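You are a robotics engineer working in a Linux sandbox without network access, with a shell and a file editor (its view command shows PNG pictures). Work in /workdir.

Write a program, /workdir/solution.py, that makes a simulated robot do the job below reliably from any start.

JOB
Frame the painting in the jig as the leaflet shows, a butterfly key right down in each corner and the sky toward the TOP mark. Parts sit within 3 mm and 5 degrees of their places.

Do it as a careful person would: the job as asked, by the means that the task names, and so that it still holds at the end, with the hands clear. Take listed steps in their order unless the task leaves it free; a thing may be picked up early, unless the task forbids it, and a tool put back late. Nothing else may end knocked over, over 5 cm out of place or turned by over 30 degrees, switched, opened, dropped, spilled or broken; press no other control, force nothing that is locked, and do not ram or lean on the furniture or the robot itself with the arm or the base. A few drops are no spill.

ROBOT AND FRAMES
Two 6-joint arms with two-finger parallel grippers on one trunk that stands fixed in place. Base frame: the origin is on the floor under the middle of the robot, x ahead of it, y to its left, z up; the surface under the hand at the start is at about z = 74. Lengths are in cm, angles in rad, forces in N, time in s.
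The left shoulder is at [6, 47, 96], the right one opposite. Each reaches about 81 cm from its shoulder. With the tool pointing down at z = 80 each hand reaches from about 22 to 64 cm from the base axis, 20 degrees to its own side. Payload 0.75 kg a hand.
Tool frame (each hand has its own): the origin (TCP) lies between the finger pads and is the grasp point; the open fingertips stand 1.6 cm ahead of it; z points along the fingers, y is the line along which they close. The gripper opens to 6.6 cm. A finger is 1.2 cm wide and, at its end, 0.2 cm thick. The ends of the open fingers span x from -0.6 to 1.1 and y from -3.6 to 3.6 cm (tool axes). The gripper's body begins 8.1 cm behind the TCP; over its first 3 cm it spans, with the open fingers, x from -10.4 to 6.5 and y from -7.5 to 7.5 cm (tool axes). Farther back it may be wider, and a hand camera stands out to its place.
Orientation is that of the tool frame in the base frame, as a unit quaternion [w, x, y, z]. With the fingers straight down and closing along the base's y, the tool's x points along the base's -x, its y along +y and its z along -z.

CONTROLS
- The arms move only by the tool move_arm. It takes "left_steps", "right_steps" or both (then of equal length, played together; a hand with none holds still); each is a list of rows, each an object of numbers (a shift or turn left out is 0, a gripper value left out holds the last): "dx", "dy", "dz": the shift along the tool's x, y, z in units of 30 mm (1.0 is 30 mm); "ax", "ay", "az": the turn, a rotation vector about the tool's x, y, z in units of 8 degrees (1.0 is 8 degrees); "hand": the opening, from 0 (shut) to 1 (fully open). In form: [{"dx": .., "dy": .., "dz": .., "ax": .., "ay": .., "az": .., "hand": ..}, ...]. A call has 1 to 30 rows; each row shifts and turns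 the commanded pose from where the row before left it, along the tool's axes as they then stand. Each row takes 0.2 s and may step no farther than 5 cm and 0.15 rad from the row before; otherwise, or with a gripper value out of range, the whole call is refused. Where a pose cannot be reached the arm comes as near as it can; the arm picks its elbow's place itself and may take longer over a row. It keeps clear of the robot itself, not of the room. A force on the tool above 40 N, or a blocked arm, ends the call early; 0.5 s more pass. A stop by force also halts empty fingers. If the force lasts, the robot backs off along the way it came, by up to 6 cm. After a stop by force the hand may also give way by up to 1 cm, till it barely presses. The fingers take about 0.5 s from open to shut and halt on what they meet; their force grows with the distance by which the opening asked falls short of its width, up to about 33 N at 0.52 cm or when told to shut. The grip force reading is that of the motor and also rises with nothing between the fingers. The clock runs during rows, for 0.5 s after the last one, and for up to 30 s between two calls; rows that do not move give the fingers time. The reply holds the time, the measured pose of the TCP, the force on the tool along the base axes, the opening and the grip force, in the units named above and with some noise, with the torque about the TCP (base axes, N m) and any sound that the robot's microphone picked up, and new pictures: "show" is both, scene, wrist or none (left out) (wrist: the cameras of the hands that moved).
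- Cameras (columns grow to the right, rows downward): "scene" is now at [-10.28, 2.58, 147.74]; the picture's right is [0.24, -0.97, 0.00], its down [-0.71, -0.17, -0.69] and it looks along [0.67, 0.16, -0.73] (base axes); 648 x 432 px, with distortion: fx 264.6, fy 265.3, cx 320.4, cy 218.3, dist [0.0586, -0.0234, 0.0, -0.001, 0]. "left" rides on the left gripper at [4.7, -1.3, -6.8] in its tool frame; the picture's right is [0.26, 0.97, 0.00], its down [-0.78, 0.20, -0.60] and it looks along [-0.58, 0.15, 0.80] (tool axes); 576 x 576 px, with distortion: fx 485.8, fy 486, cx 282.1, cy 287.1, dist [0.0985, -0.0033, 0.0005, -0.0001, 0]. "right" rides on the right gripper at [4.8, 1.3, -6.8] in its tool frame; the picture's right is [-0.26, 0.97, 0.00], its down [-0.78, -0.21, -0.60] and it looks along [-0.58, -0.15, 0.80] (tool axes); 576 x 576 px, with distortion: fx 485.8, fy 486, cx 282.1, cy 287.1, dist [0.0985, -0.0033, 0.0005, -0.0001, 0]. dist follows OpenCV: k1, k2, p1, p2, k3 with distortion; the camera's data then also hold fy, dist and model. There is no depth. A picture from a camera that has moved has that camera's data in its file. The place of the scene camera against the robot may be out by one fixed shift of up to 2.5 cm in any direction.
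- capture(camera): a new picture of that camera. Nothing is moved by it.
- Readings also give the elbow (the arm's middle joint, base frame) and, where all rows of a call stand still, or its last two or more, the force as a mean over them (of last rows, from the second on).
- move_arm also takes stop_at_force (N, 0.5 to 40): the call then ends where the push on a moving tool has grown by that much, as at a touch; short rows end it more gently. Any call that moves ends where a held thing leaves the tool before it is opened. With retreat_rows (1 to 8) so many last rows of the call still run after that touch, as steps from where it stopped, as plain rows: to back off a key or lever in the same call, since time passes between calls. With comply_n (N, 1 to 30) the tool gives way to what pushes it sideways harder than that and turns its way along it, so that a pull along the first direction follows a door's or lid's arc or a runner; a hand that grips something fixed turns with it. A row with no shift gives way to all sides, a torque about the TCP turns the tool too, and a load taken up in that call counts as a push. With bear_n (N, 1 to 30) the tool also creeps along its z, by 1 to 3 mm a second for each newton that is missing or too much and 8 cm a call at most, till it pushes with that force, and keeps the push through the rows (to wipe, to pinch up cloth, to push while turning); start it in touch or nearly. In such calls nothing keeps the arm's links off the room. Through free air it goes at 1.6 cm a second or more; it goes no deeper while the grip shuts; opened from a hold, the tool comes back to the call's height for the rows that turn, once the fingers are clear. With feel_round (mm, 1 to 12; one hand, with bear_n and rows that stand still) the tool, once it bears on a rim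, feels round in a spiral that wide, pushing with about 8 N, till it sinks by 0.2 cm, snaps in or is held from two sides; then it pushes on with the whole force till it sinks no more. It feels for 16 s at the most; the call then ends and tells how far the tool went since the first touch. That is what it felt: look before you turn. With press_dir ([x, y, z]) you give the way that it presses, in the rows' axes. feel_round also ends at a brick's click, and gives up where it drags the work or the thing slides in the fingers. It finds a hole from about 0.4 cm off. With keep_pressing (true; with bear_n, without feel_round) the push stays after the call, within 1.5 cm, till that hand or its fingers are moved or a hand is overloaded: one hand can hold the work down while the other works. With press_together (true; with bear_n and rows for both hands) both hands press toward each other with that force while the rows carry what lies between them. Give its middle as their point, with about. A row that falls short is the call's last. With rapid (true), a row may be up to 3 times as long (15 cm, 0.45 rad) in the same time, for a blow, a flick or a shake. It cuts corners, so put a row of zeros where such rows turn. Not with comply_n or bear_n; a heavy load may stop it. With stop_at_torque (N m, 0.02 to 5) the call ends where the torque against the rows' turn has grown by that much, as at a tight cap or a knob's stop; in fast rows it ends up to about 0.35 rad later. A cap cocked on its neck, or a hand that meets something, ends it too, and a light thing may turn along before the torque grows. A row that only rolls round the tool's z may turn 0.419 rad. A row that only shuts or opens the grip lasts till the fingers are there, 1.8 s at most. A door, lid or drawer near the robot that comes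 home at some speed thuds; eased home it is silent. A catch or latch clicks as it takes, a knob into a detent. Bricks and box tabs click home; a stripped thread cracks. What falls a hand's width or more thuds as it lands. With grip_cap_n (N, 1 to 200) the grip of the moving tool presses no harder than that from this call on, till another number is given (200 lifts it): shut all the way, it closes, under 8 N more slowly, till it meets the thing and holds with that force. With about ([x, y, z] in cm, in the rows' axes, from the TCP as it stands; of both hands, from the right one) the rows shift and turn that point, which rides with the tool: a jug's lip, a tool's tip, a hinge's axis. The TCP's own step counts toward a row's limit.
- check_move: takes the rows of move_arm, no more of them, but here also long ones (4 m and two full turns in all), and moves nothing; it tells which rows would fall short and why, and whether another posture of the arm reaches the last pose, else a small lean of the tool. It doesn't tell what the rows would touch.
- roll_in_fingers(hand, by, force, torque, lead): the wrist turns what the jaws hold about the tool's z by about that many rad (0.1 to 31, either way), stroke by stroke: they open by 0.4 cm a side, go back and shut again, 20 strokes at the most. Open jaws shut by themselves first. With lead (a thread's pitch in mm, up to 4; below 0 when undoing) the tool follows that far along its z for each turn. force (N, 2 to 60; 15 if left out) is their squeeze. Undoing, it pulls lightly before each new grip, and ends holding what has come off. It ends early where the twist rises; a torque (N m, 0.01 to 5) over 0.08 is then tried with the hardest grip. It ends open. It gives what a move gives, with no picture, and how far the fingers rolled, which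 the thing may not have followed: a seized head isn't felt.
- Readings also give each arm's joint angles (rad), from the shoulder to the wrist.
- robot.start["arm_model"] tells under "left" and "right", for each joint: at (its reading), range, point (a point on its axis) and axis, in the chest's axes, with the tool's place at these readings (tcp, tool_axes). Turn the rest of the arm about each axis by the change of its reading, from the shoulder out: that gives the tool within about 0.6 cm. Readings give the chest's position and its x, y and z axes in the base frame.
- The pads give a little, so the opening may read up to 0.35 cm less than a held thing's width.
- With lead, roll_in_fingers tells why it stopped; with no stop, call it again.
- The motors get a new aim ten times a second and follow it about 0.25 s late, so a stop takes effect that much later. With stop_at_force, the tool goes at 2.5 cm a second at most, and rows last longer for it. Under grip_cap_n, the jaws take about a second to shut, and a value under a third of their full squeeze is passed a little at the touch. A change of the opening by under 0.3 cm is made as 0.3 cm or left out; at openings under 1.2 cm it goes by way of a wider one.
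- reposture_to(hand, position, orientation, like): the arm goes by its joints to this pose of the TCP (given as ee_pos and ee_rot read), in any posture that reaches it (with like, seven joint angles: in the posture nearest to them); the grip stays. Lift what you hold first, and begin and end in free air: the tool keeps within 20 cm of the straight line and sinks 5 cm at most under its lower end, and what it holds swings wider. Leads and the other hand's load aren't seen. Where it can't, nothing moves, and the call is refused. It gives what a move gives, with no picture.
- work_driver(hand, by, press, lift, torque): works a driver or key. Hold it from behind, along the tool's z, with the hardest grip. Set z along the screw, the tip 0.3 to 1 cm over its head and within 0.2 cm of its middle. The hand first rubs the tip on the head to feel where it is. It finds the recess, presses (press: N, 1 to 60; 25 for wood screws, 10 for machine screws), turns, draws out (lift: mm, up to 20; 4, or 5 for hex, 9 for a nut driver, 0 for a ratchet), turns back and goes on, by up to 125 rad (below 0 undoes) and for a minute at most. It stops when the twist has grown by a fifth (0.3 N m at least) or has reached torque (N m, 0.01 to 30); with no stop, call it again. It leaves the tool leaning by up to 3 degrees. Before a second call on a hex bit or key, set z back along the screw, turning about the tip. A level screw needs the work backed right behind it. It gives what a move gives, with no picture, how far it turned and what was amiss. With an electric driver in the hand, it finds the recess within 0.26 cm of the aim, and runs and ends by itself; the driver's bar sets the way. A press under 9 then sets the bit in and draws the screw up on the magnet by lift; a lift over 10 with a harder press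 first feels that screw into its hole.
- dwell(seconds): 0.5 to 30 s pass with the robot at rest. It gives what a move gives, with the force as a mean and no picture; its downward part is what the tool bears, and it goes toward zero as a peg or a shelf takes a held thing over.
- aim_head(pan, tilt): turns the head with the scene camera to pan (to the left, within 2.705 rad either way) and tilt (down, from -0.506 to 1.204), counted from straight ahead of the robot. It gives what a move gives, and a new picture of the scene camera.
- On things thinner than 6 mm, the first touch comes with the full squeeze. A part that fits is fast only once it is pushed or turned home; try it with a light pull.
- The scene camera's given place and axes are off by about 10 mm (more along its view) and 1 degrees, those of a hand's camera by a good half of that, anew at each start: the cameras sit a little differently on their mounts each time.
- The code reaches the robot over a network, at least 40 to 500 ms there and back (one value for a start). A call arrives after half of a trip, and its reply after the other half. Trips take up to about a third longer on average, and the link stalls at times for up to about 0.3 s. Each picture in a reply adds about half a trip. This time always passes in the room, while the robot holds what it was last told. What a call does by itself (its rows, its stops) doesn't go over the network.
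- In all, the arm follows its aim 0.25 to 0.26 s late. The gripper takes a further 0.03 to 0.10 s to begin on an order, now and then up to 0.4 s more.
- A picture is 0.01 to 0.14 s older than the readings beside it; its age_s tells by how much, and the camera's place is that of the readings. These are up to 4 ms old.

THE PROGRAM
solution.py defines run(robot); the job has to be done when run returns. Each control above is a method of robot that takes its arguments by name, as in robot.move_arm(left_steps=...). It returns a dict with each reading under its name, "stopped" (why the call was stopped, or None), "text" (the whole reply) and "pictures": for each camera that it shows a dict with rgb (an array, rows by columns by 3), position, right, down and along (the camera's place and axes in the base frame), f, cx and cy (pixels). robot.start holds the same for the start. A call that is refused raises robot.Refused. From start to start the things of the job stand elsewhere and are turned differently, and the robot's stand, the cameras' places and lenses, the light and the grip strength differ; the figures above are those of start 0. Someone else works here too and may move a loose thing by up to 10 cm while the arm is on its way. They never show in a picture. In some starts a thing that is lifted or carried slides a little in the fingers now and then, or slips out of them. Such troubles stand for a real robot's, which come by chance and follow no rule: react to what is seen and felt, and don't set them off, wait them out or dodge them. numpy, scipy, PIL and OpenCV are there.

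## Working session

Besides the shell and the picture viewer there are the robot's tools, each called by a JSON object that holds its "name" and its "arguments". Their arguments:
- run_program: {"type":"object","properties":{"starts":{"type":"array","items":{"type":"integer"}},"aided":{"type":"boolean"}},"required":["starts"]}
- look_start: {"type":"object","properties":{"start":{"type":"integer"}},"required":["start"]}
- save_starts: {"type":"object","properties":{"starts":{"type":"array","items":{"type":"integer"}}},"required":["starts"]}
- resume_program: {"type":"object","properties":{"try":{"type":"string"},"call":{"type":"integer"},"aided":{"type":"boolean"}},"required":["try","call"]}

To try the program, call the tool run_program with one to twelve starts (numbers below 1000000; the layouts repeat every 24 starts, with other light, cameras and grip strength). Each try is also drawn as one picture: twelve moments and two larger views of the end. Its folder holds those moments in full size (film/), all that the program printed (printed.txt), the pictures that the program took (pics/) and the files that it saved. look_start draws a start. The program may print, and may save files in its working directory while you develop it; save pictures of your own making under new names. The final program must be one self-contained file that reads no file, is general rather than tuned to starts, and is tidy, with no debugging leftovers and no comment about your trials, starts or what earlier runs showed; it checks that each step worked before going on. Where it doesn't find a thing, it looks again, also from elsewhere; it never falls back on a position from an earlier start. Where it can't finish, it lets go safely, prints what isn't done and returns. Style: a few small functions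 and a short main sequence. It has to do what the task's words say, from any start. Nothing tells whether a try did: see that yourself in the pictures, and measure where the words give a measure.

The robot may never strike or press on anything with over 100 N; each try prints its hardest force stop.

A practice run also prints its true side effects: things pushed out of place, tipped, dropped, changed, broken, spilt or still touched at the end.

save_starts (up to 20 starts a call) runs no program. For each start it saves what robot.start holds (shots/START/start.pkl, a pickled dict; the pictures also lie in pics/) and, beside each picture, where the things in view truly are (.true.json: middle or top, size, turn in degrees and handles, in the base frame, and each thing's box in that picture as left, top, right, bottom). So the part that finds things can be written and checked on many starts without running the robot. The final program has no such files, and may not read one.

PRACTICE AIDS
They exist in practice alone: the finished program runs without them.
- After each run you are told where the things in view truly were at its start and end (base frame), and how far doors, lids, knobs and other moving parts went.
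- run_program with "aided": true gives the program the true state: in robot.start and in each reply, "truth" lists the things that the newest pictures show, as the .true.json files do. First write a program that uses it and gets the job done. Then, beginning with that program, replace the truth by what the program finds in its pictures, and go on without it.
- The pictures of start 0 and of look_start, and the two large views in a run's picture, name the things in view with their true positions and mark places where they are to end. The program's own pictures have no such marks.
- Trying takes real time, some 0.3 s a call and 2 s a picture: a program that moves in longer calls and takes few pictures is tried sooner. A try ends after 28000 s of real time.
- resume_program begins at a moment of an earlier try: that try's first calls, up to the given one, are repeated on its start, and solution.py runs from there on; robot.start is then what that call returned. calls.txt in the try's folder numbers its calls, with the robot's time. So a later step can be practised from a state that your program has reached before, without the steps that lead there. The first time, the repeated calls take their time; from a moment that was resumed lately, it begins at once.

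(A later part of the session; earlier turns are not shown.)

```bash
cd /workdir && sed -n 275,292p src/i_plan.py && cat src/a_geometry.py src/b_shapes.py
```

```text
def righting_legs(bench, key, skew):
    """Legs that bring a key which has fallen to a free spot on the table, and nearer to upright."""
    room, grips = bench.room(without=key), skewed(grips_all_round(key), skew)
    for arm in bench.arms:
        picks = own_costs(bench, grips) + picking_costs(arm, room, key.spun(skew), grips)
        usable, picks = list(itertools.compress(grips, np.isfinite(picks))), picks[np.isfinite(picks)]
        for leaning, posture in rightings(key) if usable else ():
            for extra, stop in stopovers(bench, key, room, posture)[:200]:
                costs = picks + putting_costs(arm, room, bench.goal(stop), stop.way, usable)
                if np.isfinite(costs.min()):
                    onward = righting_cost(bench, room, bench.goal(stop))
                    yield costs.min() + leaning + extra + onward, key, arm, usable[costs.argmin()], stop


def uprighting(part):
    return Rotation.align_vectors([[0, 0, 1]], [part.pose[:3, 2]])[0].as_rotvec()

"""Frame a two-panel painting in a jig: four mitred rails, four butterfly keys, two panels.

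Lengths are in cm and angles in rad. A pose is a 4 x 4 matrix in the base frame.
"""
import copy
import itertools
from collections import Counter, namedtuple

import cv2
import numpy as np
from numpy.linalg import inv, norm
from scipy.spatial import ConvexHull
from scipy.spatial.transform import Rotation

DEG = np.pi / 180
TABLE = 74.0
RANDOM = np.random.default_rng(1)


# ---------------------------------------------------------------- poses

def shift(x=0.0, y=0.0, z=0.0):
    pose = np.eye(4)
    pose[:3, 3] = x, y, z
    return pose


def turn(axis, angle):
    """Pose (or stack of poses) turned about axis 0, 1 or 2."""
    angle = np.asarray(angle, float)
    pose = np.broadcast_to(np.eye(4), angle.shape + (4, 4)).copy()
    i, j = (axis + 1) % 3, (axis + 2) % 3
    pose[..., i, i] = pose[..., j, j] = np.cos(angle)
    pose[..., j, i], pose[..., i, j] = np.sin(angle), -np.sin(angle)
    return pose


def planar(x, y, z, yaw):
    return shift(x, y, z) @ turn(2, yaw)


def yaw_of(pose):
    return np.arctan2(pose[1, 0], pose[0, 0])


def wrap(angle, period=2 * np.pi):
    return (angle + period / 2) % period - period / 2


def carry(pose, points):
    """Points taken from a pose's frame into its parent's."""
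    return np.asarray(points, float) @ pose[:3, :3].T + pose[:3, 3]


def screw(twist, centre=np.zeros(3)):
    """The motion that shifts `centre` by twist[:3] and turns about it by twist[3:]."""
    pose = np.eye(4)
    pose[:3, :3] = Rotation.from_rotvec(twist[3:]).as_matrix()
    pose[:3, 3] = twist[:3] + centre - pose[:3, :3] @ centre
    return pose


def between(start, end):
    """Shift and rotation vector, in the base axes, from one pose to another."""
    rotation = Rotation.from_matrix(end[:3, :3] @ start[:3, :3].T)
    return np.r_[end[:3, 3] - start[:3, 3], rotation.as_rotvec()]


STILL = np.zeros((0, 6))


def wobble(pose, shifts, turns):
    """Twists about the base origin: typical shifts along, and turns about, a pose's axes."""
    axes = pose[:3, :3].T
    moves = np.c_[axes * np.reshape(shifts, (-1, 1)), np.zeros((3, 3))]
    spins = axes * np.reshape(turns, (-1, 1))
    modes = np.r_[moves, np.c_[np.cross(pose[:3, 3], spins), spins]]
    return modes[norm(modes, axis=1) > 0]


# ---------------------------------------------------------------- shapes

class Shape:
    """Visible edges, sampled every millimetre, and the convex solids that hide them."""

    def __init__(self, edges, solids):
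        points, tangents = [], []
        for a, b in edges:
            n = max(2, int(norm(b - a) / 0.1))
            points.append(a + np.outer((np.arange(n) + 0.5) / n, b - a))
            tangents.append(np.tile((b - a) / norm(b - a), (n, 1)))
        self.points, self.tangents = np.concatenate(points), np.concatenate(tangents)
        self.solids = solids
        self.planes = [np.unique(ConvexHull(s).equations.round(5), axis=0) for s in solids]
        self.corners = np.concatenate(solids)
        self.middle, self.size = (self.corners.max(0) + self.corners.min(0)) / 2, np.ptp(self.corners, axis=0)

    def hides(self, eye, points):
        """Which points lie behind the shape as seen from the eye (all in the shape's frame)."""
        hidden = np.zeros(len(points), bool)
        for planes in self.planes:
            a = planes[:, :3] @ eye + planes[:, 3] + 0.02
            b = points @ planes[:, :3].T + planes[:, 3] + 0.02
            t = a / np.where(a == b, 1e-9, a - b)
            enter = np.where(a > 0, np.where(b <= 0, t, 1), 0).max(1)
            leave = np.where((a <= 0) & (b > 0), t, 1).min(1)
            hidden |= enter < leave
        return hidden

    def gap(self, points):
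        """Rough signed distance of points from the shape."""
        return np.min([(points @ p[:, :3].T + p[:, 3]).max(-1) for p in self.planes], axis=0)

    def lowered(self, pose, floor):
        """A pose shifted up or down until the shape touches a floor."""
        return shift(z=floor - carry(pose, self.corners)[:, 2].min()) @ pose

    def resting(self, pose, floor):
        """The nearest pose in which the shape lies on a floor with one of its six sides."""
        axis = pose[:3, np.abs(pose[2, :3]).argmax()]
        spin = Rotation.align_vectors([[0, 0, 1]], [axis * np.sign(axis[2])])[0].as_rotvec()
        return self.lowered(screw(np.r_[0, 0, 0, spin], carry(pose, self.middle)) @ pose, floor)


Body = namedtuple("Body", "shape pose")


def level(outline, z):
    return np.array([(x, y, z) for x, y in outline], float)


def prism(outline, low, high):
    return np.r_[level(outline, low), level(outline, high)]


def ring(corners):
    return list(zip(corners, np.roll(corners, -1, axis=0)))


def oblong(x0, x1, y0, y1):
    return [(x0, y0), (x1, y0), (x1, y1), (x0, y1)]


def box_edges(outline, low, high):
    foot, top = level(outline, low), level(outline, high)
    return ring(foot) + ring(top) + list(zip(foot, top))


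HALF = 9.05
RAIL_TOP, RAIL_FACE, LEDGE_TOP, RAIL_WIDTH = 1.8, 3.0, 0.8, 4.3
SOCKET_FLOOR, SOCKET_FROM_TIP = 0.6, 2.1
KEY_HEIGHT, PANEL_HEIGHT, PLATE, BLOCK_TOP = 1.6, 2.0, 1.2, 0.8


def rail_shape():
    """Origin under the middle of the outer face; x along the rail, y toward its ledge."""
    tip = np.array([HALF, 0.0])
    along, into = np.array([-1, 1]) / np.sqrt(2), np.array([-1, -1]) / np.sqrt(2)
    socket = [tip + along * (SOCKET_FROM_TIP + s) + into * d
              for s, d in ((-0.41, 0), (-0.70, 1.135), (0.70, 1.135), (0.41, 0))]
    end = [tip, *socket, np.array([HALF - RAIL_FACE, RAIL_FACE])]
    knee = np.array([HALF - RAIL_WIDTH, RAIL_WIDTH])
    flip = np.array([-1, 1])
    foot = [tip, knee, knee * flip, tip * flip]
    ledge = level([end[-1], knee, knee * flip, end[-1] * flip], LEDGE_TOP)
    edges = ring(level(end + [p * flip for p in end[::-1]], RAIL_TOP - 0.015))
    edges += ring(level(foot, 0)) + ring(ledge)[:3]
    solids = [prism(foot, 0, SOCKET_FLOOR),
              prism([end[-1], knee, knee * flip, end[-1] * flip], 0, LEDGE_TOP),
              prism([socket[2], socket[3], end[-1], end[-1] * flip, socket[3] * flip,
                     socket[2] * flip], 0, RAIL_TOP),
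              prism([(socket[1][0], 0), socket[1], socket[2], socket[2] * flip,
                     socket[1] * flip, (-socket[1][0], 0)], 0, RAIL_TOP),
              prism(oblong(-6, 6, 0, RAIL_FACE), 0, RAIL_TOP)]
    for side in (1, flip):
        edges += [prism([tip * side], 0, RAIL_TOP), prism([knee * side], 0, LEDGE_TOP)]
        solids.append(prism(np.array([tip, socket[0], socket[1], (socket[1][0], 0)]) * side,
                            0, RAIL_TOP))
        pin = np.array([3.0, 3.65]) * side
        around = np.array([(np.cos(a), np.sin(a)) for a in np.arange(8) * np.pi / 4])
        edges += ring(level(pin + 0.16 * around, 1.38))
        solids.append(np.r_[prism(pin + 0.3 * around, 0.7, 1.2), level(pin + 0.15 * around, 1.38)])
    return Shape(edges, solids)


def key_shape():
    """Origin under the waist; x from end to end. The foot is chamfered, the top bevelled."""
    def bow(inset, z):
        half, waist = 1.1 - inset, 0.385 - 1.03 * inset
        wing = waist + 0.243 * half
        return level([(half, wing), (0, waist), (-half, wing),
                      (-half, -wing), (0, -waist), (half, -wing)], z)
    bows = np.array([bow(0.13, 0), bow(0, 0.3), bow(0, KEY_HEIGHT - 0.09), bow(0.04, KEY_HEIGHT)])
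    edges = [edge for corners in bows for edge in ring(corners)]
    edges += [edge for i in range(6) for edge in zip(bows[:, i], bows[1:, i])]
    return Shape(edges, [bows[:, half].reshape(-1, 3) for half in ([0, 1, 4, 5], [1, 2, 3, 4])])


def panel_shape():
    """Origin under the middle; x toward the sky."""
    outline = oblong(-5.95, 5.95, -2.925, 2.925)
    return Shape(box_edges(outline, 0, PANEL_HEIGHT), [prism(outline, 0, PANEL_HEIGHT)])


def jig_shape():
    """Origin on the plate in the middle of the frame; x toward the TOP mark."""
    plate = oblong(-11.1, 12.9, -11.1, 11.1)
    edges = ring(level(plate, 0)) + ring(level(plate, -PLATE))
    edges += ring(level(oblong(11.0, 12.4, -2.19, 2.19), 0))
    solids = [prism(plate, -PLATE, 0)]
    section = [(9.12, 0), (9.12, 0.5), (9.34, BLOCK_TOP), (10.54, BLOCK_TOP), (10.54, 0)]
    for quarter, side in itertools.product(range(4), (1, -1)):
        a, b = (carry(turn(2, quarter * np.pi / 2), [(x, side * y, z) for x, z in section])
                for y in (4.58, 8.58))
        edges += ring(a) + ring(b) + list(zip(a, b))
        solids.append(np.r_[a, b])
    return Shape(edges, solids)


def trimmings_shape():
    """The label and the four bolts on the jig's plate."""
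    around = 0.8 * np.array([(np.cos(a), np.sin(a)) for a in np.arange(8) * np.pi / 4])
    label = oblong(11.0, 12.4, -2.19, 2.19)
    bolts = [prism(around + middle, 0, 0.4) for middle in oblong(-10.1, 11.9, -10.1, 10.1)]
    return Shape(ring(level(label, 0)), [prism(label, 0, 0.05), *bolts])


TIP = np.array([0.37, 0.0, 1.6])


def finger_shape():
    """The finger on the tool's +y side when shut, in the tool frame."""
    near, far, back = (0.87, 0, 1.61), (-0.13, 0, 1.59), (0.87, 0.152, 1.61)
    roots = [(1.855, 0.527, -3.475), (-1.925, 0.492, -3.54), (1.9, 2.404, -3.475), (-1.925, 2.4, -3.54)]
    edges = np.array([(near, far), (near, back), (near, roots[0]), (far, roots[1]),
                      (back, roots[2]), ((0.244, 0.178, -0.153), (0.898, 0.527, -3.49))])
    blade = [near, far, back, (-0.13, 0.152, 1.59), *roots]
    heel = [*roots, *((x, y, z) for x, z in ((2.45, -4.3), (2.5, -6), (-2.2, -6)) for y in (0.55, 2.9))]
    return Shape(edges, [np.array(blade), np.array(heel)])


RAIL, KEY, PANEL = rail_shape(), key_shape(), panel_shape()
JIG, TRIMMINGS, FINGER = jig_shape(), trimmings_shape(), finger_shape()


def fingers(tool, gap):
    return [Body(FINGER, tool @ np.diag([1, side, 1, 1]) @ shift(y=gap / 2)) for side in (1, -1)]
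```

```bash
cd /workdir && cat src/c_vision.py src/e_finding.py src/g_maps.py
```

```text
# ---------------------------------------------------------------- matching shapes to pictures

Fit = namedtuple("Fit", "motion score count weight")
BINS = 8


class Picture:
    """A picture with its camera's pose (x right, y down, z ahead) and lens."""

    def __init__(self, data):
        self.rgb = np.asarray(data["rgb"])
        self.pose = shift(*data["position"])
        self.pose[:3, :3] = Rotation.from_matrix(
            np.array([data["right"], data["down"], data["along"]]).T).as_matrix()
        self.focal = np.array([data["f"], data.get("fy", data["f"])])
        self.middle = np.array([data["cx"], data["cy"]])
        self.dist = np.array(data.get("dist", np.zeros(5)), float)
        self.size = np.array(self.rgb.shape[1::-1])
        self.smooth = cv2.GaussianBlur(self.rgb.astype(np.float32), (0, 0), 0.8)
        self.tone = cv2.GaussianBlur(16 * np.sqrt(self.rgb.astype(np.float32)), (0, 0), 0.8)
        self.anchored = False  # whether the jig in it has told the camera's pose
        self.blank([])

    def blank(self, bodies):
        """Leave out the pixels that show these bodies."""
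        self.clear, self.maps = ~self.silhouette(bodies, 5), {}

    def project(self, points):
        local = (np.asarray(points, float) - self.pose[:3, 3]) @ self.pose[:3, :3]
        x, y = np.moveaxis(local[..., :2] / np.maximum(local[..., 2:], 0.2), -1, 0)
        k1, k2, p1, p2, k3 = self.dist
        r = np.minimum(x * x + y * y, 2.5)
        gain = 1 + r * (k1 + r * (k2 + r * k3))
        bent = [x * gain + 2 * p1 * x * y + p2 * (r + 2 * x * x),
                y * gain + 2 * p2 * x * y + p1 * (r + 2 * y * y)]
        return np.stack(bent, -1) * self.focal + self.middle

    def on_plane(self, pixels, z):
        """Where the rays of these pixels meet the level plane at height z."""
        flat = (np.reshape(pixels, (-1, 1, 2)) - self.middle) / self.focal
        rays = np.c_[cv2.undistortPoints(flat, np.eye(3), self.dist)[:, 0], np.ones(len(flat))]
        rays = rays @ self.pose[:3, :3].T
        return self.pose[:3, 3] + rays * (z - self.pose[2, 3]) / np.minimum(rays[:, 2:], -1e-3)

    def shows(self, pixels, border=4, mask=True):
        inside = ((pixels >= border) & (pixels < self.size - border)).all(-1)
        u, v = np.moveaxis(np.clip(pixels, 0, self.size - 1).round().astype(int), -1, 0)
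        return inside & (self.clear & mask)[v, u]

    def silhouette(self, bodies, grow=0):
        mask = np.zeros(self.rgb.shape[:2], np.uint8)
        for body in bodies:
            for solid in body.shape.solids:
                pixels = np.clip(self.project(carry(body.pose, solid)), -4000, 4000)
                cv2.fillConvexPoly(mask, cv2.convexHull(pixels.round().astype(np.int32)), 1)
        return cv2.dilate(mask, np.ones((2 * grow + 1,) * 2, np.uint8)) > 0

    def edge_map(self, scale):
        """Edge strength (0 to 1) for each direction of the normal, in cells of `scale` pixels."""
        if scale not in self.maps and scale == 1:
            gx, gy = (cv2.Sobel(self.tone, cv2.CV_32F, *d, scale=0.25) for d in ((1, 0), (0, 1)))
            xx, xy, yy = (cv2.GaussianBlur((a * b).sum(2), (0, 0), 0.8)
                          for a, b in ((gx, gx), (gx, gy), (gy, gy)))
            double = np.arange(BINS, dtype=np.float32)[:, None, None] * (2 * np.pi / BINS)
            ridge = np.hypot(xx - yy, 2 * xy) + 1e-6
            facing = np.maximum((np.cos(double) * (xx - yy) + np.sin(double) * 2 * xy) / ridge, 0)
            self.maps[1] = facing ** 2 * (self.clear * ridge / (ridge + 250)).astype(np.float32)
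        elif scale not in self.maps:
            self.maps[scale] = np.array([
                cv2.GaussianBlur(cv2.dilate(layer, np.ones((scale, scale), np.uint8))
                                 [scale // 2::scale, scale // 2::scale], (0, 0), 0.7)
                for layer in self.edge_map(1)])
        return self.maps[scale]

    def edge_sum(self, pixels, bins, scale):
        """For each row of pixels, the summed strength of the edges there that run the given ways."""
        layers, cells = self.edge_map(scale), ((pixels + 0.5) / scale).astype(int)
        u, v = np.moveaxis(np.clip(cells, 0, np.array(layers.shape[:0:-1]) - 1), -1, 0)
        return (layers[bins, v, u] * ((u == cells[..., 0]) & (v == cells[..., 1]))).sum(1)


class Outline:
    """The edge points of some bodies that one picture can show, evenly spread over it."""

    def __init__(self, picture, bodies, screens, motion):
        self.picture = picture
        bodies = [Body(b.shape, motion @ b.pose) for b in bodies]
        points = np.concatenate([carry(b.pose, b.shape.points) for b in bodies])
        tangents = np.concatenate([b.shape.tangents @ b.pose[:3, :3].T for b in bodies])
        pixels = picture.project(points)
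        run = picture.project(points + 0.01 * tangents) - pixels
        length = norm(run, axis=1) + 1e-9
        keep = (np.diff(np.cumsum(length * 10) // 4, prepend=0) > 0) & picture.shows(pixels)
        for body in bodies + list(screens):
            back = inv(body.pose)
            keep[keep] = ~body.shape.hides(carry(back, picture.pose[:3, 3]), carry(back, points[keep]))
        self.points = carry(inv(motion), points[keep])
        self.normals = (run / length[:, None])[keep] @ np.array([[0, -1], [1, 0]])
        self.bins = np.round(np.arctan2(self.normals[:, 1], self.normals[:, 0]) * BINS / np.pi).astype(int) % BINS

    def linearise(self, motion, modes):
        """Pixels after the motion, and how each mode (a twist) moves them."""
        points = carry(motion, self.points)
        pixels = self.picture.project(points)
        moved = points[:, None] + 1e-3 * (modes[:, :3] + np.cross(modes[:, 3:], points[:, None]))
        return pixels, (self.picture.project(moved) - pixels[:, None]) * 1e3

    def edges(self, pixels, window):
        """Offset along each normal to the best edge within the window, and its strength."""
        steps = np.arange(-window - 1, window + 1.01, 0.5)
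        side = self.normals @ np.array([[0, 1], [-1, 0]])
        grid = pixels[:, None] + steps[:, None] * self.normals[:, None]
        profile = sum(cv2.remap(self.picture.tone, (grid + k * side[:, None]).astype(np.float32), None,
                                cv2.INTER_LINEAR) for k in (-2, -1, 0, 1, 2)) / 5
        slope = norm(profile[:, 2:] - profile[:, :-2], axis=2)
        before, here, after = slope[:, :-2], slope[:, 1:-1], slope[:, 2:]
        steps = steps[2:-2]
        peak = (here >= before) & (here >= after) & self.picture.shows(grid[:, 2:-2], 1)
        strength = peak * here ** 2 / (here ** 2 + 25)
        best = np.arange(len(pixels)), (strength * here ** 0.3 * np.exp(-(steps / window) ** 2)).argmax(1)
        bend = np.minimum(before[best] - 2 * here[best] + after[best], -1e-6)
        return steps[best[1]] + np.clip(0.25 * (before[best] - after[best]) / bend, -0.3, 0.3), strength[best]


def coarse_guesses(outlines, modes, centre, spread):
    """The few most promising mixes of the modes round `centre`, by a search from coarse to fine."""
    parts = []
    motion = screw_of(centre, modes, outlines)
    for outline in outlines:
        few = slice(None, None, 1 + len(outline.points) * len(outlines) // 260)
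        pixels, moves = outline.linearise(motion, modes)
        parts.append((outline.picture, pixels[few], moves[few], outline.normals[few], outline.bins[few]))
    across = np.concatenate([np.einsum("nkd,nd->nk", p[2], p[3]) for p in parts])
    firmness = across.T @ across / len(across)

    def scatter(shape, pixels):
        """Random mixes that move the edges by about so many pixels, and no more than the modes allow."""
        root = np.linalg.cholesky(inv(np.eye(len(modes)) + firmness / pixels ** 2))
        return RANDOM.normal(size=(*shape, len(modes))) @ root.T

    def merit(mixes, scale):
        total = 0
        for picture, pixels, moves, _, bins in parts:
            total = total + picture.edge_sum(pixels + np.tensordot(mixes - centre, moves, (1, 1)), bins, scale)
        return total / len(across) - 0.003 * (mixes ** 2).sum(1)

    reach = min(np.sqrt(np.trace(firmness)), 2 * spread)
    scales = [s for s in (8, 4, 2) if s < reach / 2.5] + [1]
    mixes = centre + 1.2 * scatter([int(np.clip(200 * reach, 400, 5000))], spread)
    mixes[0] = centre
    mixes = mixes[np.argsort(-merit(mixes, scales[0]))[:32]]
    for scale in np.repeat(scales, 3):
        tries = mixes[:, None] + scatter((len(mixes), 24), 0.6 * scale) * 0.8
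        tries[:, 0] = mixes
        merits = merit(tries.reshape(-1, len(modes)), scale).reshape(len(mixes), -1)
        mixes = tries[np.arange(len(mixes)), merits.argmax(1)]
        mixes = mixes[np.argsort(-merits.max(1))[:max(8, int(len(mixes) * 0.9))]]
    distinct = [mixes[0]]
    for mix in mixes:
        if min(np.std(across @ (mix - other)) for other in distinct) > 1.2:
            distinct.append(mix)
    return distinct[:3]


def polish(outlines, modes, mix, windows):
    """Robust least squares on the distances to the nearest edges."""
    for window in windows:
        motion = screw_of(mix, modes, outlines)
        slopes, offsets, strengths = [], [], []
        for outline in outlines:
            pixels, moves = outline.linearise(motion, np.eye(6))
            offset, strength = outline.edges(pixels, window)
            slopes.append(np.einsum("nkd,nd->nk", moves, outline.normals))
            offsets.append(offset)
            strengths.append(strength)
        slopes, offsets, strengths = map(np.concatenate, (slopes, offsets, strengths))
        across, step = slopes @ modes.T, np.zeros(len(mix))
        for _ in range(4):
            miss = offsets - across @ step
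            weights = strengths / (1 + (miss / (0.3 * window)) ** 2) ** 2
            step = np.linalg.solve(across.T @ (across * weights[:, None]) + np.eye(len(mix)),
                                   across.T @ (weights * offsets) - mix)
        mix = mix + step
    score = np.mean(strengths * np.exp(-(miss / 1.0) ** 2))
    return mix, score, slopes.T @ (slopes * weights[:, None])


def screw_of(mix, modes, outlines):
    twist = mix @ modes
    centre = np.concatenate([o.points for o in outlines]).mean(0)
    return screw(np.r_[twist[:3] + np.cross(twist[3:], centre), twist[3:]], centre)


def align(jobs, modes):
    """The rigid motion that lays bodies onto their edges in pictures.

    jobs: (picture, bodies to match, bodies that may hide them) for each picture.
    modes: twists of one standard deviation each, along which the motion is sought.
    """
    def outlines_after(motion):
        found = [Outline(*job, motion) for job in jobs]
        return [o for o in found if len(o.points) >= 8]

    best, best_merit = Fit(np.eye(4), 0.0, 0, np.zeros((6, 6))), -np.inf
    best_mix = np.zeros(len(modes))
    for spread in (1000, 10, 3):
        outlines = outlines_after(best.motion)
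        if not outlines:
            break
        guesses = coarse_guesses(outlines, modes, best_mix, spread)
        guesses.append(polish(outlines, modes, guesses[0], (14, 12, 9, 6, 4) if spread > 3 else (5, 4))[0])
        for mix in guesses:
            seen = outlines_after(screw_of(mix, modes, outlines))
            if seen:
                mix, score, weight = polish(seen, modes, mix, (3, 3, 2, 2, 1.5))
                if score - 0.003 * mix @ mix > best_merit:
                    best_merit, best_mix = score - 0.003 * mix @ mix, mix
                    best = Fit(screw_of(mix, modes, seen), score, sum(len(o.points) for o in seen), weight)
    return best


# ---------------------------------------------------------------- finding things by their colours

# Colour as a multiple of the table's grey, and how far its log brightness and hue may stray.
COLOURS = {"walnut": ((0.6, 0.465, 0.4), 0.7, 0.25), "wood": ((1.4, 1.28, 1.05), 0.3, 0.22),
           "barn": ((1.33, 0.6, 0.6), 0.5, 0.45), "spruce": ((0.52, 0.74, 0.56), 0.55, 0.24),
           "lawn": ((1.08, 1.2, 0.7), 0.4, 0.25), "sky": ((1.14, 1.28, 1.4), 0.3, 0.15)}
Kind = namedtuple("Kind", "name shape height cell turns patches")


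def panel_kind(motif):
    return Kind(motif + " panel", PANEL, PANEL_HEIGHT, 0.4, 24, [
        (motif, 0.55, oblong(-3, 1.5, -1.8, 1.8)), ("lawn", 0.25, oblong(-5.7, -3.8, -2.7, 2.7)),
        ("sky", 0.2, oblong(3.8, 5.7, -2.7, 2.7))])


JIGS = Kind("jig", JIG, 0, 0.6, 48, [
    ("wood", 2.5, oblong(-11.1, 12.9, -11.1, 11.1)), ("wood", -1.9, oblong(-13.1, 14.9, -13.1, 13.1))])
RAILS = Kind("rail", RAIL, 1.3, 0.35, 36, [
    ("walnut", 1.8, [(-8.9, 0), (8.9, 0), (4.8, 4.1), (-4.8, 4.1)]),
    ("walnut", -1.5, [(-10.9, -0.9), (10.9, -0.9), (5.1, 5.0), (-5.1, 5.0)]),
    ("table", 0.5, oblong(-11, 11, -2.5, 6.5)), ("table", -0.3, oblong(-6, 6, 0.5, 3.5))])
KEYS = Kind("key", KEY, 1.3, 0.2, 1, [
    ("wood", 0.7, oblong(-0.4, 0.4, -0.4, 0.4)), ("wood", -1.2, oblong(-2.6, 2.6, -2.6, 2.6)),
    ("table", 0.7, oblong(-3, 3, -3, 3)), ("table", -0.7, oblong(-0.7, 0.7, -0.7, 0.7))])
BARNS, SPRUCES = panel_kind("barn"), panel_kind("spruce")


def against_table(picture):
    """Log colour of each pixel over the table's, which is taken from the plain grey pixels round it."""
    colour = np.log(picture.smooth + 1)
    small = cv2.resize(colour, None, fx=0.25, fy=0.25, interpolation=cv2.INTER_AREA)
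    light = small.mean(-1)
    pixels = np.stack(np.indices(light.shape)[::-1], -1) * 4 + 1.5
    x, y, _ = picture.on_plane(pixels, TABLE).T.reshape(3, *light.shape)
    plain = (small.std(-1) < 0.085) & (light > np.log(70)) & (norm(np.gradient(light), axis=0) < 0.035)
    plain &= picture.shows(pixels, 0) & (np.abs(x - 50) < 25) & (np.abs(y - 5) < 50)
    grey = np.median(small[plain], axis=0) if plain.sum() > 30 else np.full(3, np.log(150), np.float32)
    small -= grey
    plain &= (np.abs(small.mean(-1)) < 0.25) & (small.std(-1) < 0.035)
    weight = cv2.GaussianBlur(plain.astype(np.float32), (0, 0), 7)[..., None] + 0.005
    drift = cv2.GaussianBlur(small * plain[..., None], (0, 0), 7) / weight
    return colour - grey - cv2.resize(drift, colour.shape[1::-1])


def likeness(colours, name):
    """How well (0 to 1) log colours against the table's match a named colour."""
    def match(off, brightness, hue):
        light = off.mean(-1)
        miss = (light / brightness) ** 2 + ((off - light[..., None]) ** 2).sum(-1) / hue ** 2
        return (1 / (1 + miss ** 2)).astype(np.float32)

    table = match(colours, np.where(colours.mean(-1) > 0, 0.14, 0.7), 0.1)
    if name == "table":
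        return table
    ratio, brightness, hue = COLOURS[name]
    return (1 - table) * match(colours - np.log(ratio), brightness, hue)


def spot(picture, kind, area, extent, known=(), floor=TABLE, most=6):
    """Likely poses of a kind of thing in an area (x0, x1, y0, y1), as (score, pose), best first.

    What lies outside the table's extent, or behind known bodies, counts neither way.
    """
    half = int(max(norm(outline, axis=1).max() for *_, outline in kind.patches) / kind.cell) + 1
    xs, ys = (np.arange(low - half * kind.cell, high + half * kind.cell, kind.cell)
              for low, high in (area[:2], area[2:]))
    grid = np.stack(np.broadcast_arrays(xs[None], ys[:, None], floor + kind.height), -1)
    pixels = picture.project(grid)
    valid = (picture.shows(pixels, 1, ~picture.silhouette(known, 1)) & lookup(extent, grid)).astype(np.float32)
    colours = cv2.remap(against_table(picture), pixels.astype(np.float32), None, cv2.INTER_LINEAR)
    maps = {colour: valid * likeness(colours, colour) for colour, *_ in kind.patches}
    yaws = np.arange(kind.turns) * 2 * np.pi / kind.turns
    scores = np.zeros((kind.turns, len(ys) - 2 * half, len(xs) - 2 * half), np.float32)
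    for i, yaw in enumerate(yaws):
        for n, (colour, weight, outline) in enumerate(kind.patches):
            corners = carry(turn(2, yaw), level(outline, 0))[:, :2] / kind.cell + half
            patch = cv2.fillConvexPoly(np.zeros((2 * half + 1,) * 2, np.float32),
                                       (corners * 16).round().astype(np.int32), 1, shift=4)
            seen, total = (cv2.matchTemplate(m, patch / patch.sum(), cv2.TM_CCORR)
                           for m in (valid, maps[colour]))
            scores[i] += weight * total / np.maximum(seen, 0.6) - (n == 0) * (seen < 0.4)
    found, best = [], scores.max(0)
    for _ in range(most):
        v, u = np.unravel_index(best.argmax(), best.shape)
        pose = planar(xs[u + half], ys[v + half], floor, yaws[scores[:, v, u].argmax()])
        found.append((best[v, u], pose))
        best[kind.shape.gap(carry(inv(pose), grid[half:-half, half:-half])) < 1.8] = -9
    return found


# ---------------------------------------------------------------- maps of the bench

CELL = 0.25
CORNER = np.array([0.0, -70.0])
GRID = np.stack(np.meshgrid(np.arange(0, 100, CELL), np.arange(-70, 70, CELL)), -1)
WORKTOP = (20, 86, -54, 56)


def disc(radius):
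    return cv2.getStructuringElement(cv2.MORPH_ELLIPSE, (2 * int(round(radius)) + 1,) * 2)


def over_grid(picture, mask, z):
    """A mask of pixels, read at each point of the grid at some height."""
    pixels = picture.project(np.dstack([GRID, np.full(GRID.shape[:2], z)]))
    return cv2.remap(mask.astype(np.uint8), pixels.astype(np.float32), None, cv2.INTER_NEAREST)


def large_patches(mask, least):
    _, labels, stats, _ = cv2.connectedComponentsWithStats(mask.astype(np.uint8), connectivity=4)
    return np.isin(labels, 1 + np.flatnonzero(stats[1:, 4] > least))


def bare_table(picture):
    """Mask of the pixels of the scene picture that show the table, with the shaded gaps between slats."""
    colours = against_table(picture)
    grey = cv2.morphologyEx((likeness(colours, "table") > 0.62).astype(np.uint8), cv2.MORPH_OPEN, disc(1))
    timber = ((colours[..., 0] - colours[..., 2] > 0.35) & (colours[..., 0] > 0)).astype(np.uint8)
    return large_patches(grey | cv2.morphologyEx(timber, cv2.MORPH_BLACKHAT, disc(5)), 1000)


def table_extent(picture):
    bare = over_grid(picture, bare_table(picture), TABLE) * (GRID[..., 0] > 22)
    box = cv2.minAreaRect(cv2.findNonZero(large_patches(bare, 0.03 * bare.sum()).astype(np.uint8)))
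    return cv2.fillConvexPoly(np.zeros_like(bare), cv2.boxPoints(box).round().astype(np.int32), 1) > 0


def obstacle_heights(picture, extent, known):
    """Heights of whatever else stands on the table.

    A thing is taken to reach as high as the picture shows no table behind the line up from its foot.
    """
    other = (~bare_table(picture) & ~picture.silhouette(known, 4)).astype(np.uint8)
    other = large_patches(cv2.morphologyEx(other, cv2.MORPH_OPEN, disc(2)), 170)
    standing = cv2.erode(extent.astype(np.uint8), disc(2 / CELL))
    heights = np.zeros(extent.shape, np.float32)
    for z in np.arange(0, 28, 0.7):
        standing &= over_grid(picture, other, TABLE + z)
        heights += 0.7 * standing
    heights = cv2.morphologyEx(heights, cv2.MORPH_OPEN, disc(2))
    heights[GRID[..., 0] < 22] = 4
    heights[norm(np.abs(GRID) - [6, 47], axis=-1) < 13] = 22
    return TABLE + cv2.dilate(heights, disc(1 / CELL))


def lookup(table, points):
    u, v = np.moveaxis(np.nan_to_num((points[..., :2] - CORNER) / CELL).round().astype(int), -1, 0)
    return table[np.clip(v, 0, table.shape[0] - 1), np.clip(u, 0, table.shape[1] - 1)]


def raised(heights, bodies):
    """A height map with some bodies added."""
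    layer = np.zeros_like(heights)
    solids = [carry(body.pose, solid) for body in bodies for solid in body.shape.solids]
    for solid in sorted(solids, key=lambda s: s[:, 2].max()):
        corners = ((solid[:, :2] - CORNER) / CELL * 16).round().astype(np.int32)
        cv2.fillConvexPoly(layer, cv2.convexHull(corners), solid[:, 2].max(), shift=4)
    return np.maximum(heights, layer)
```

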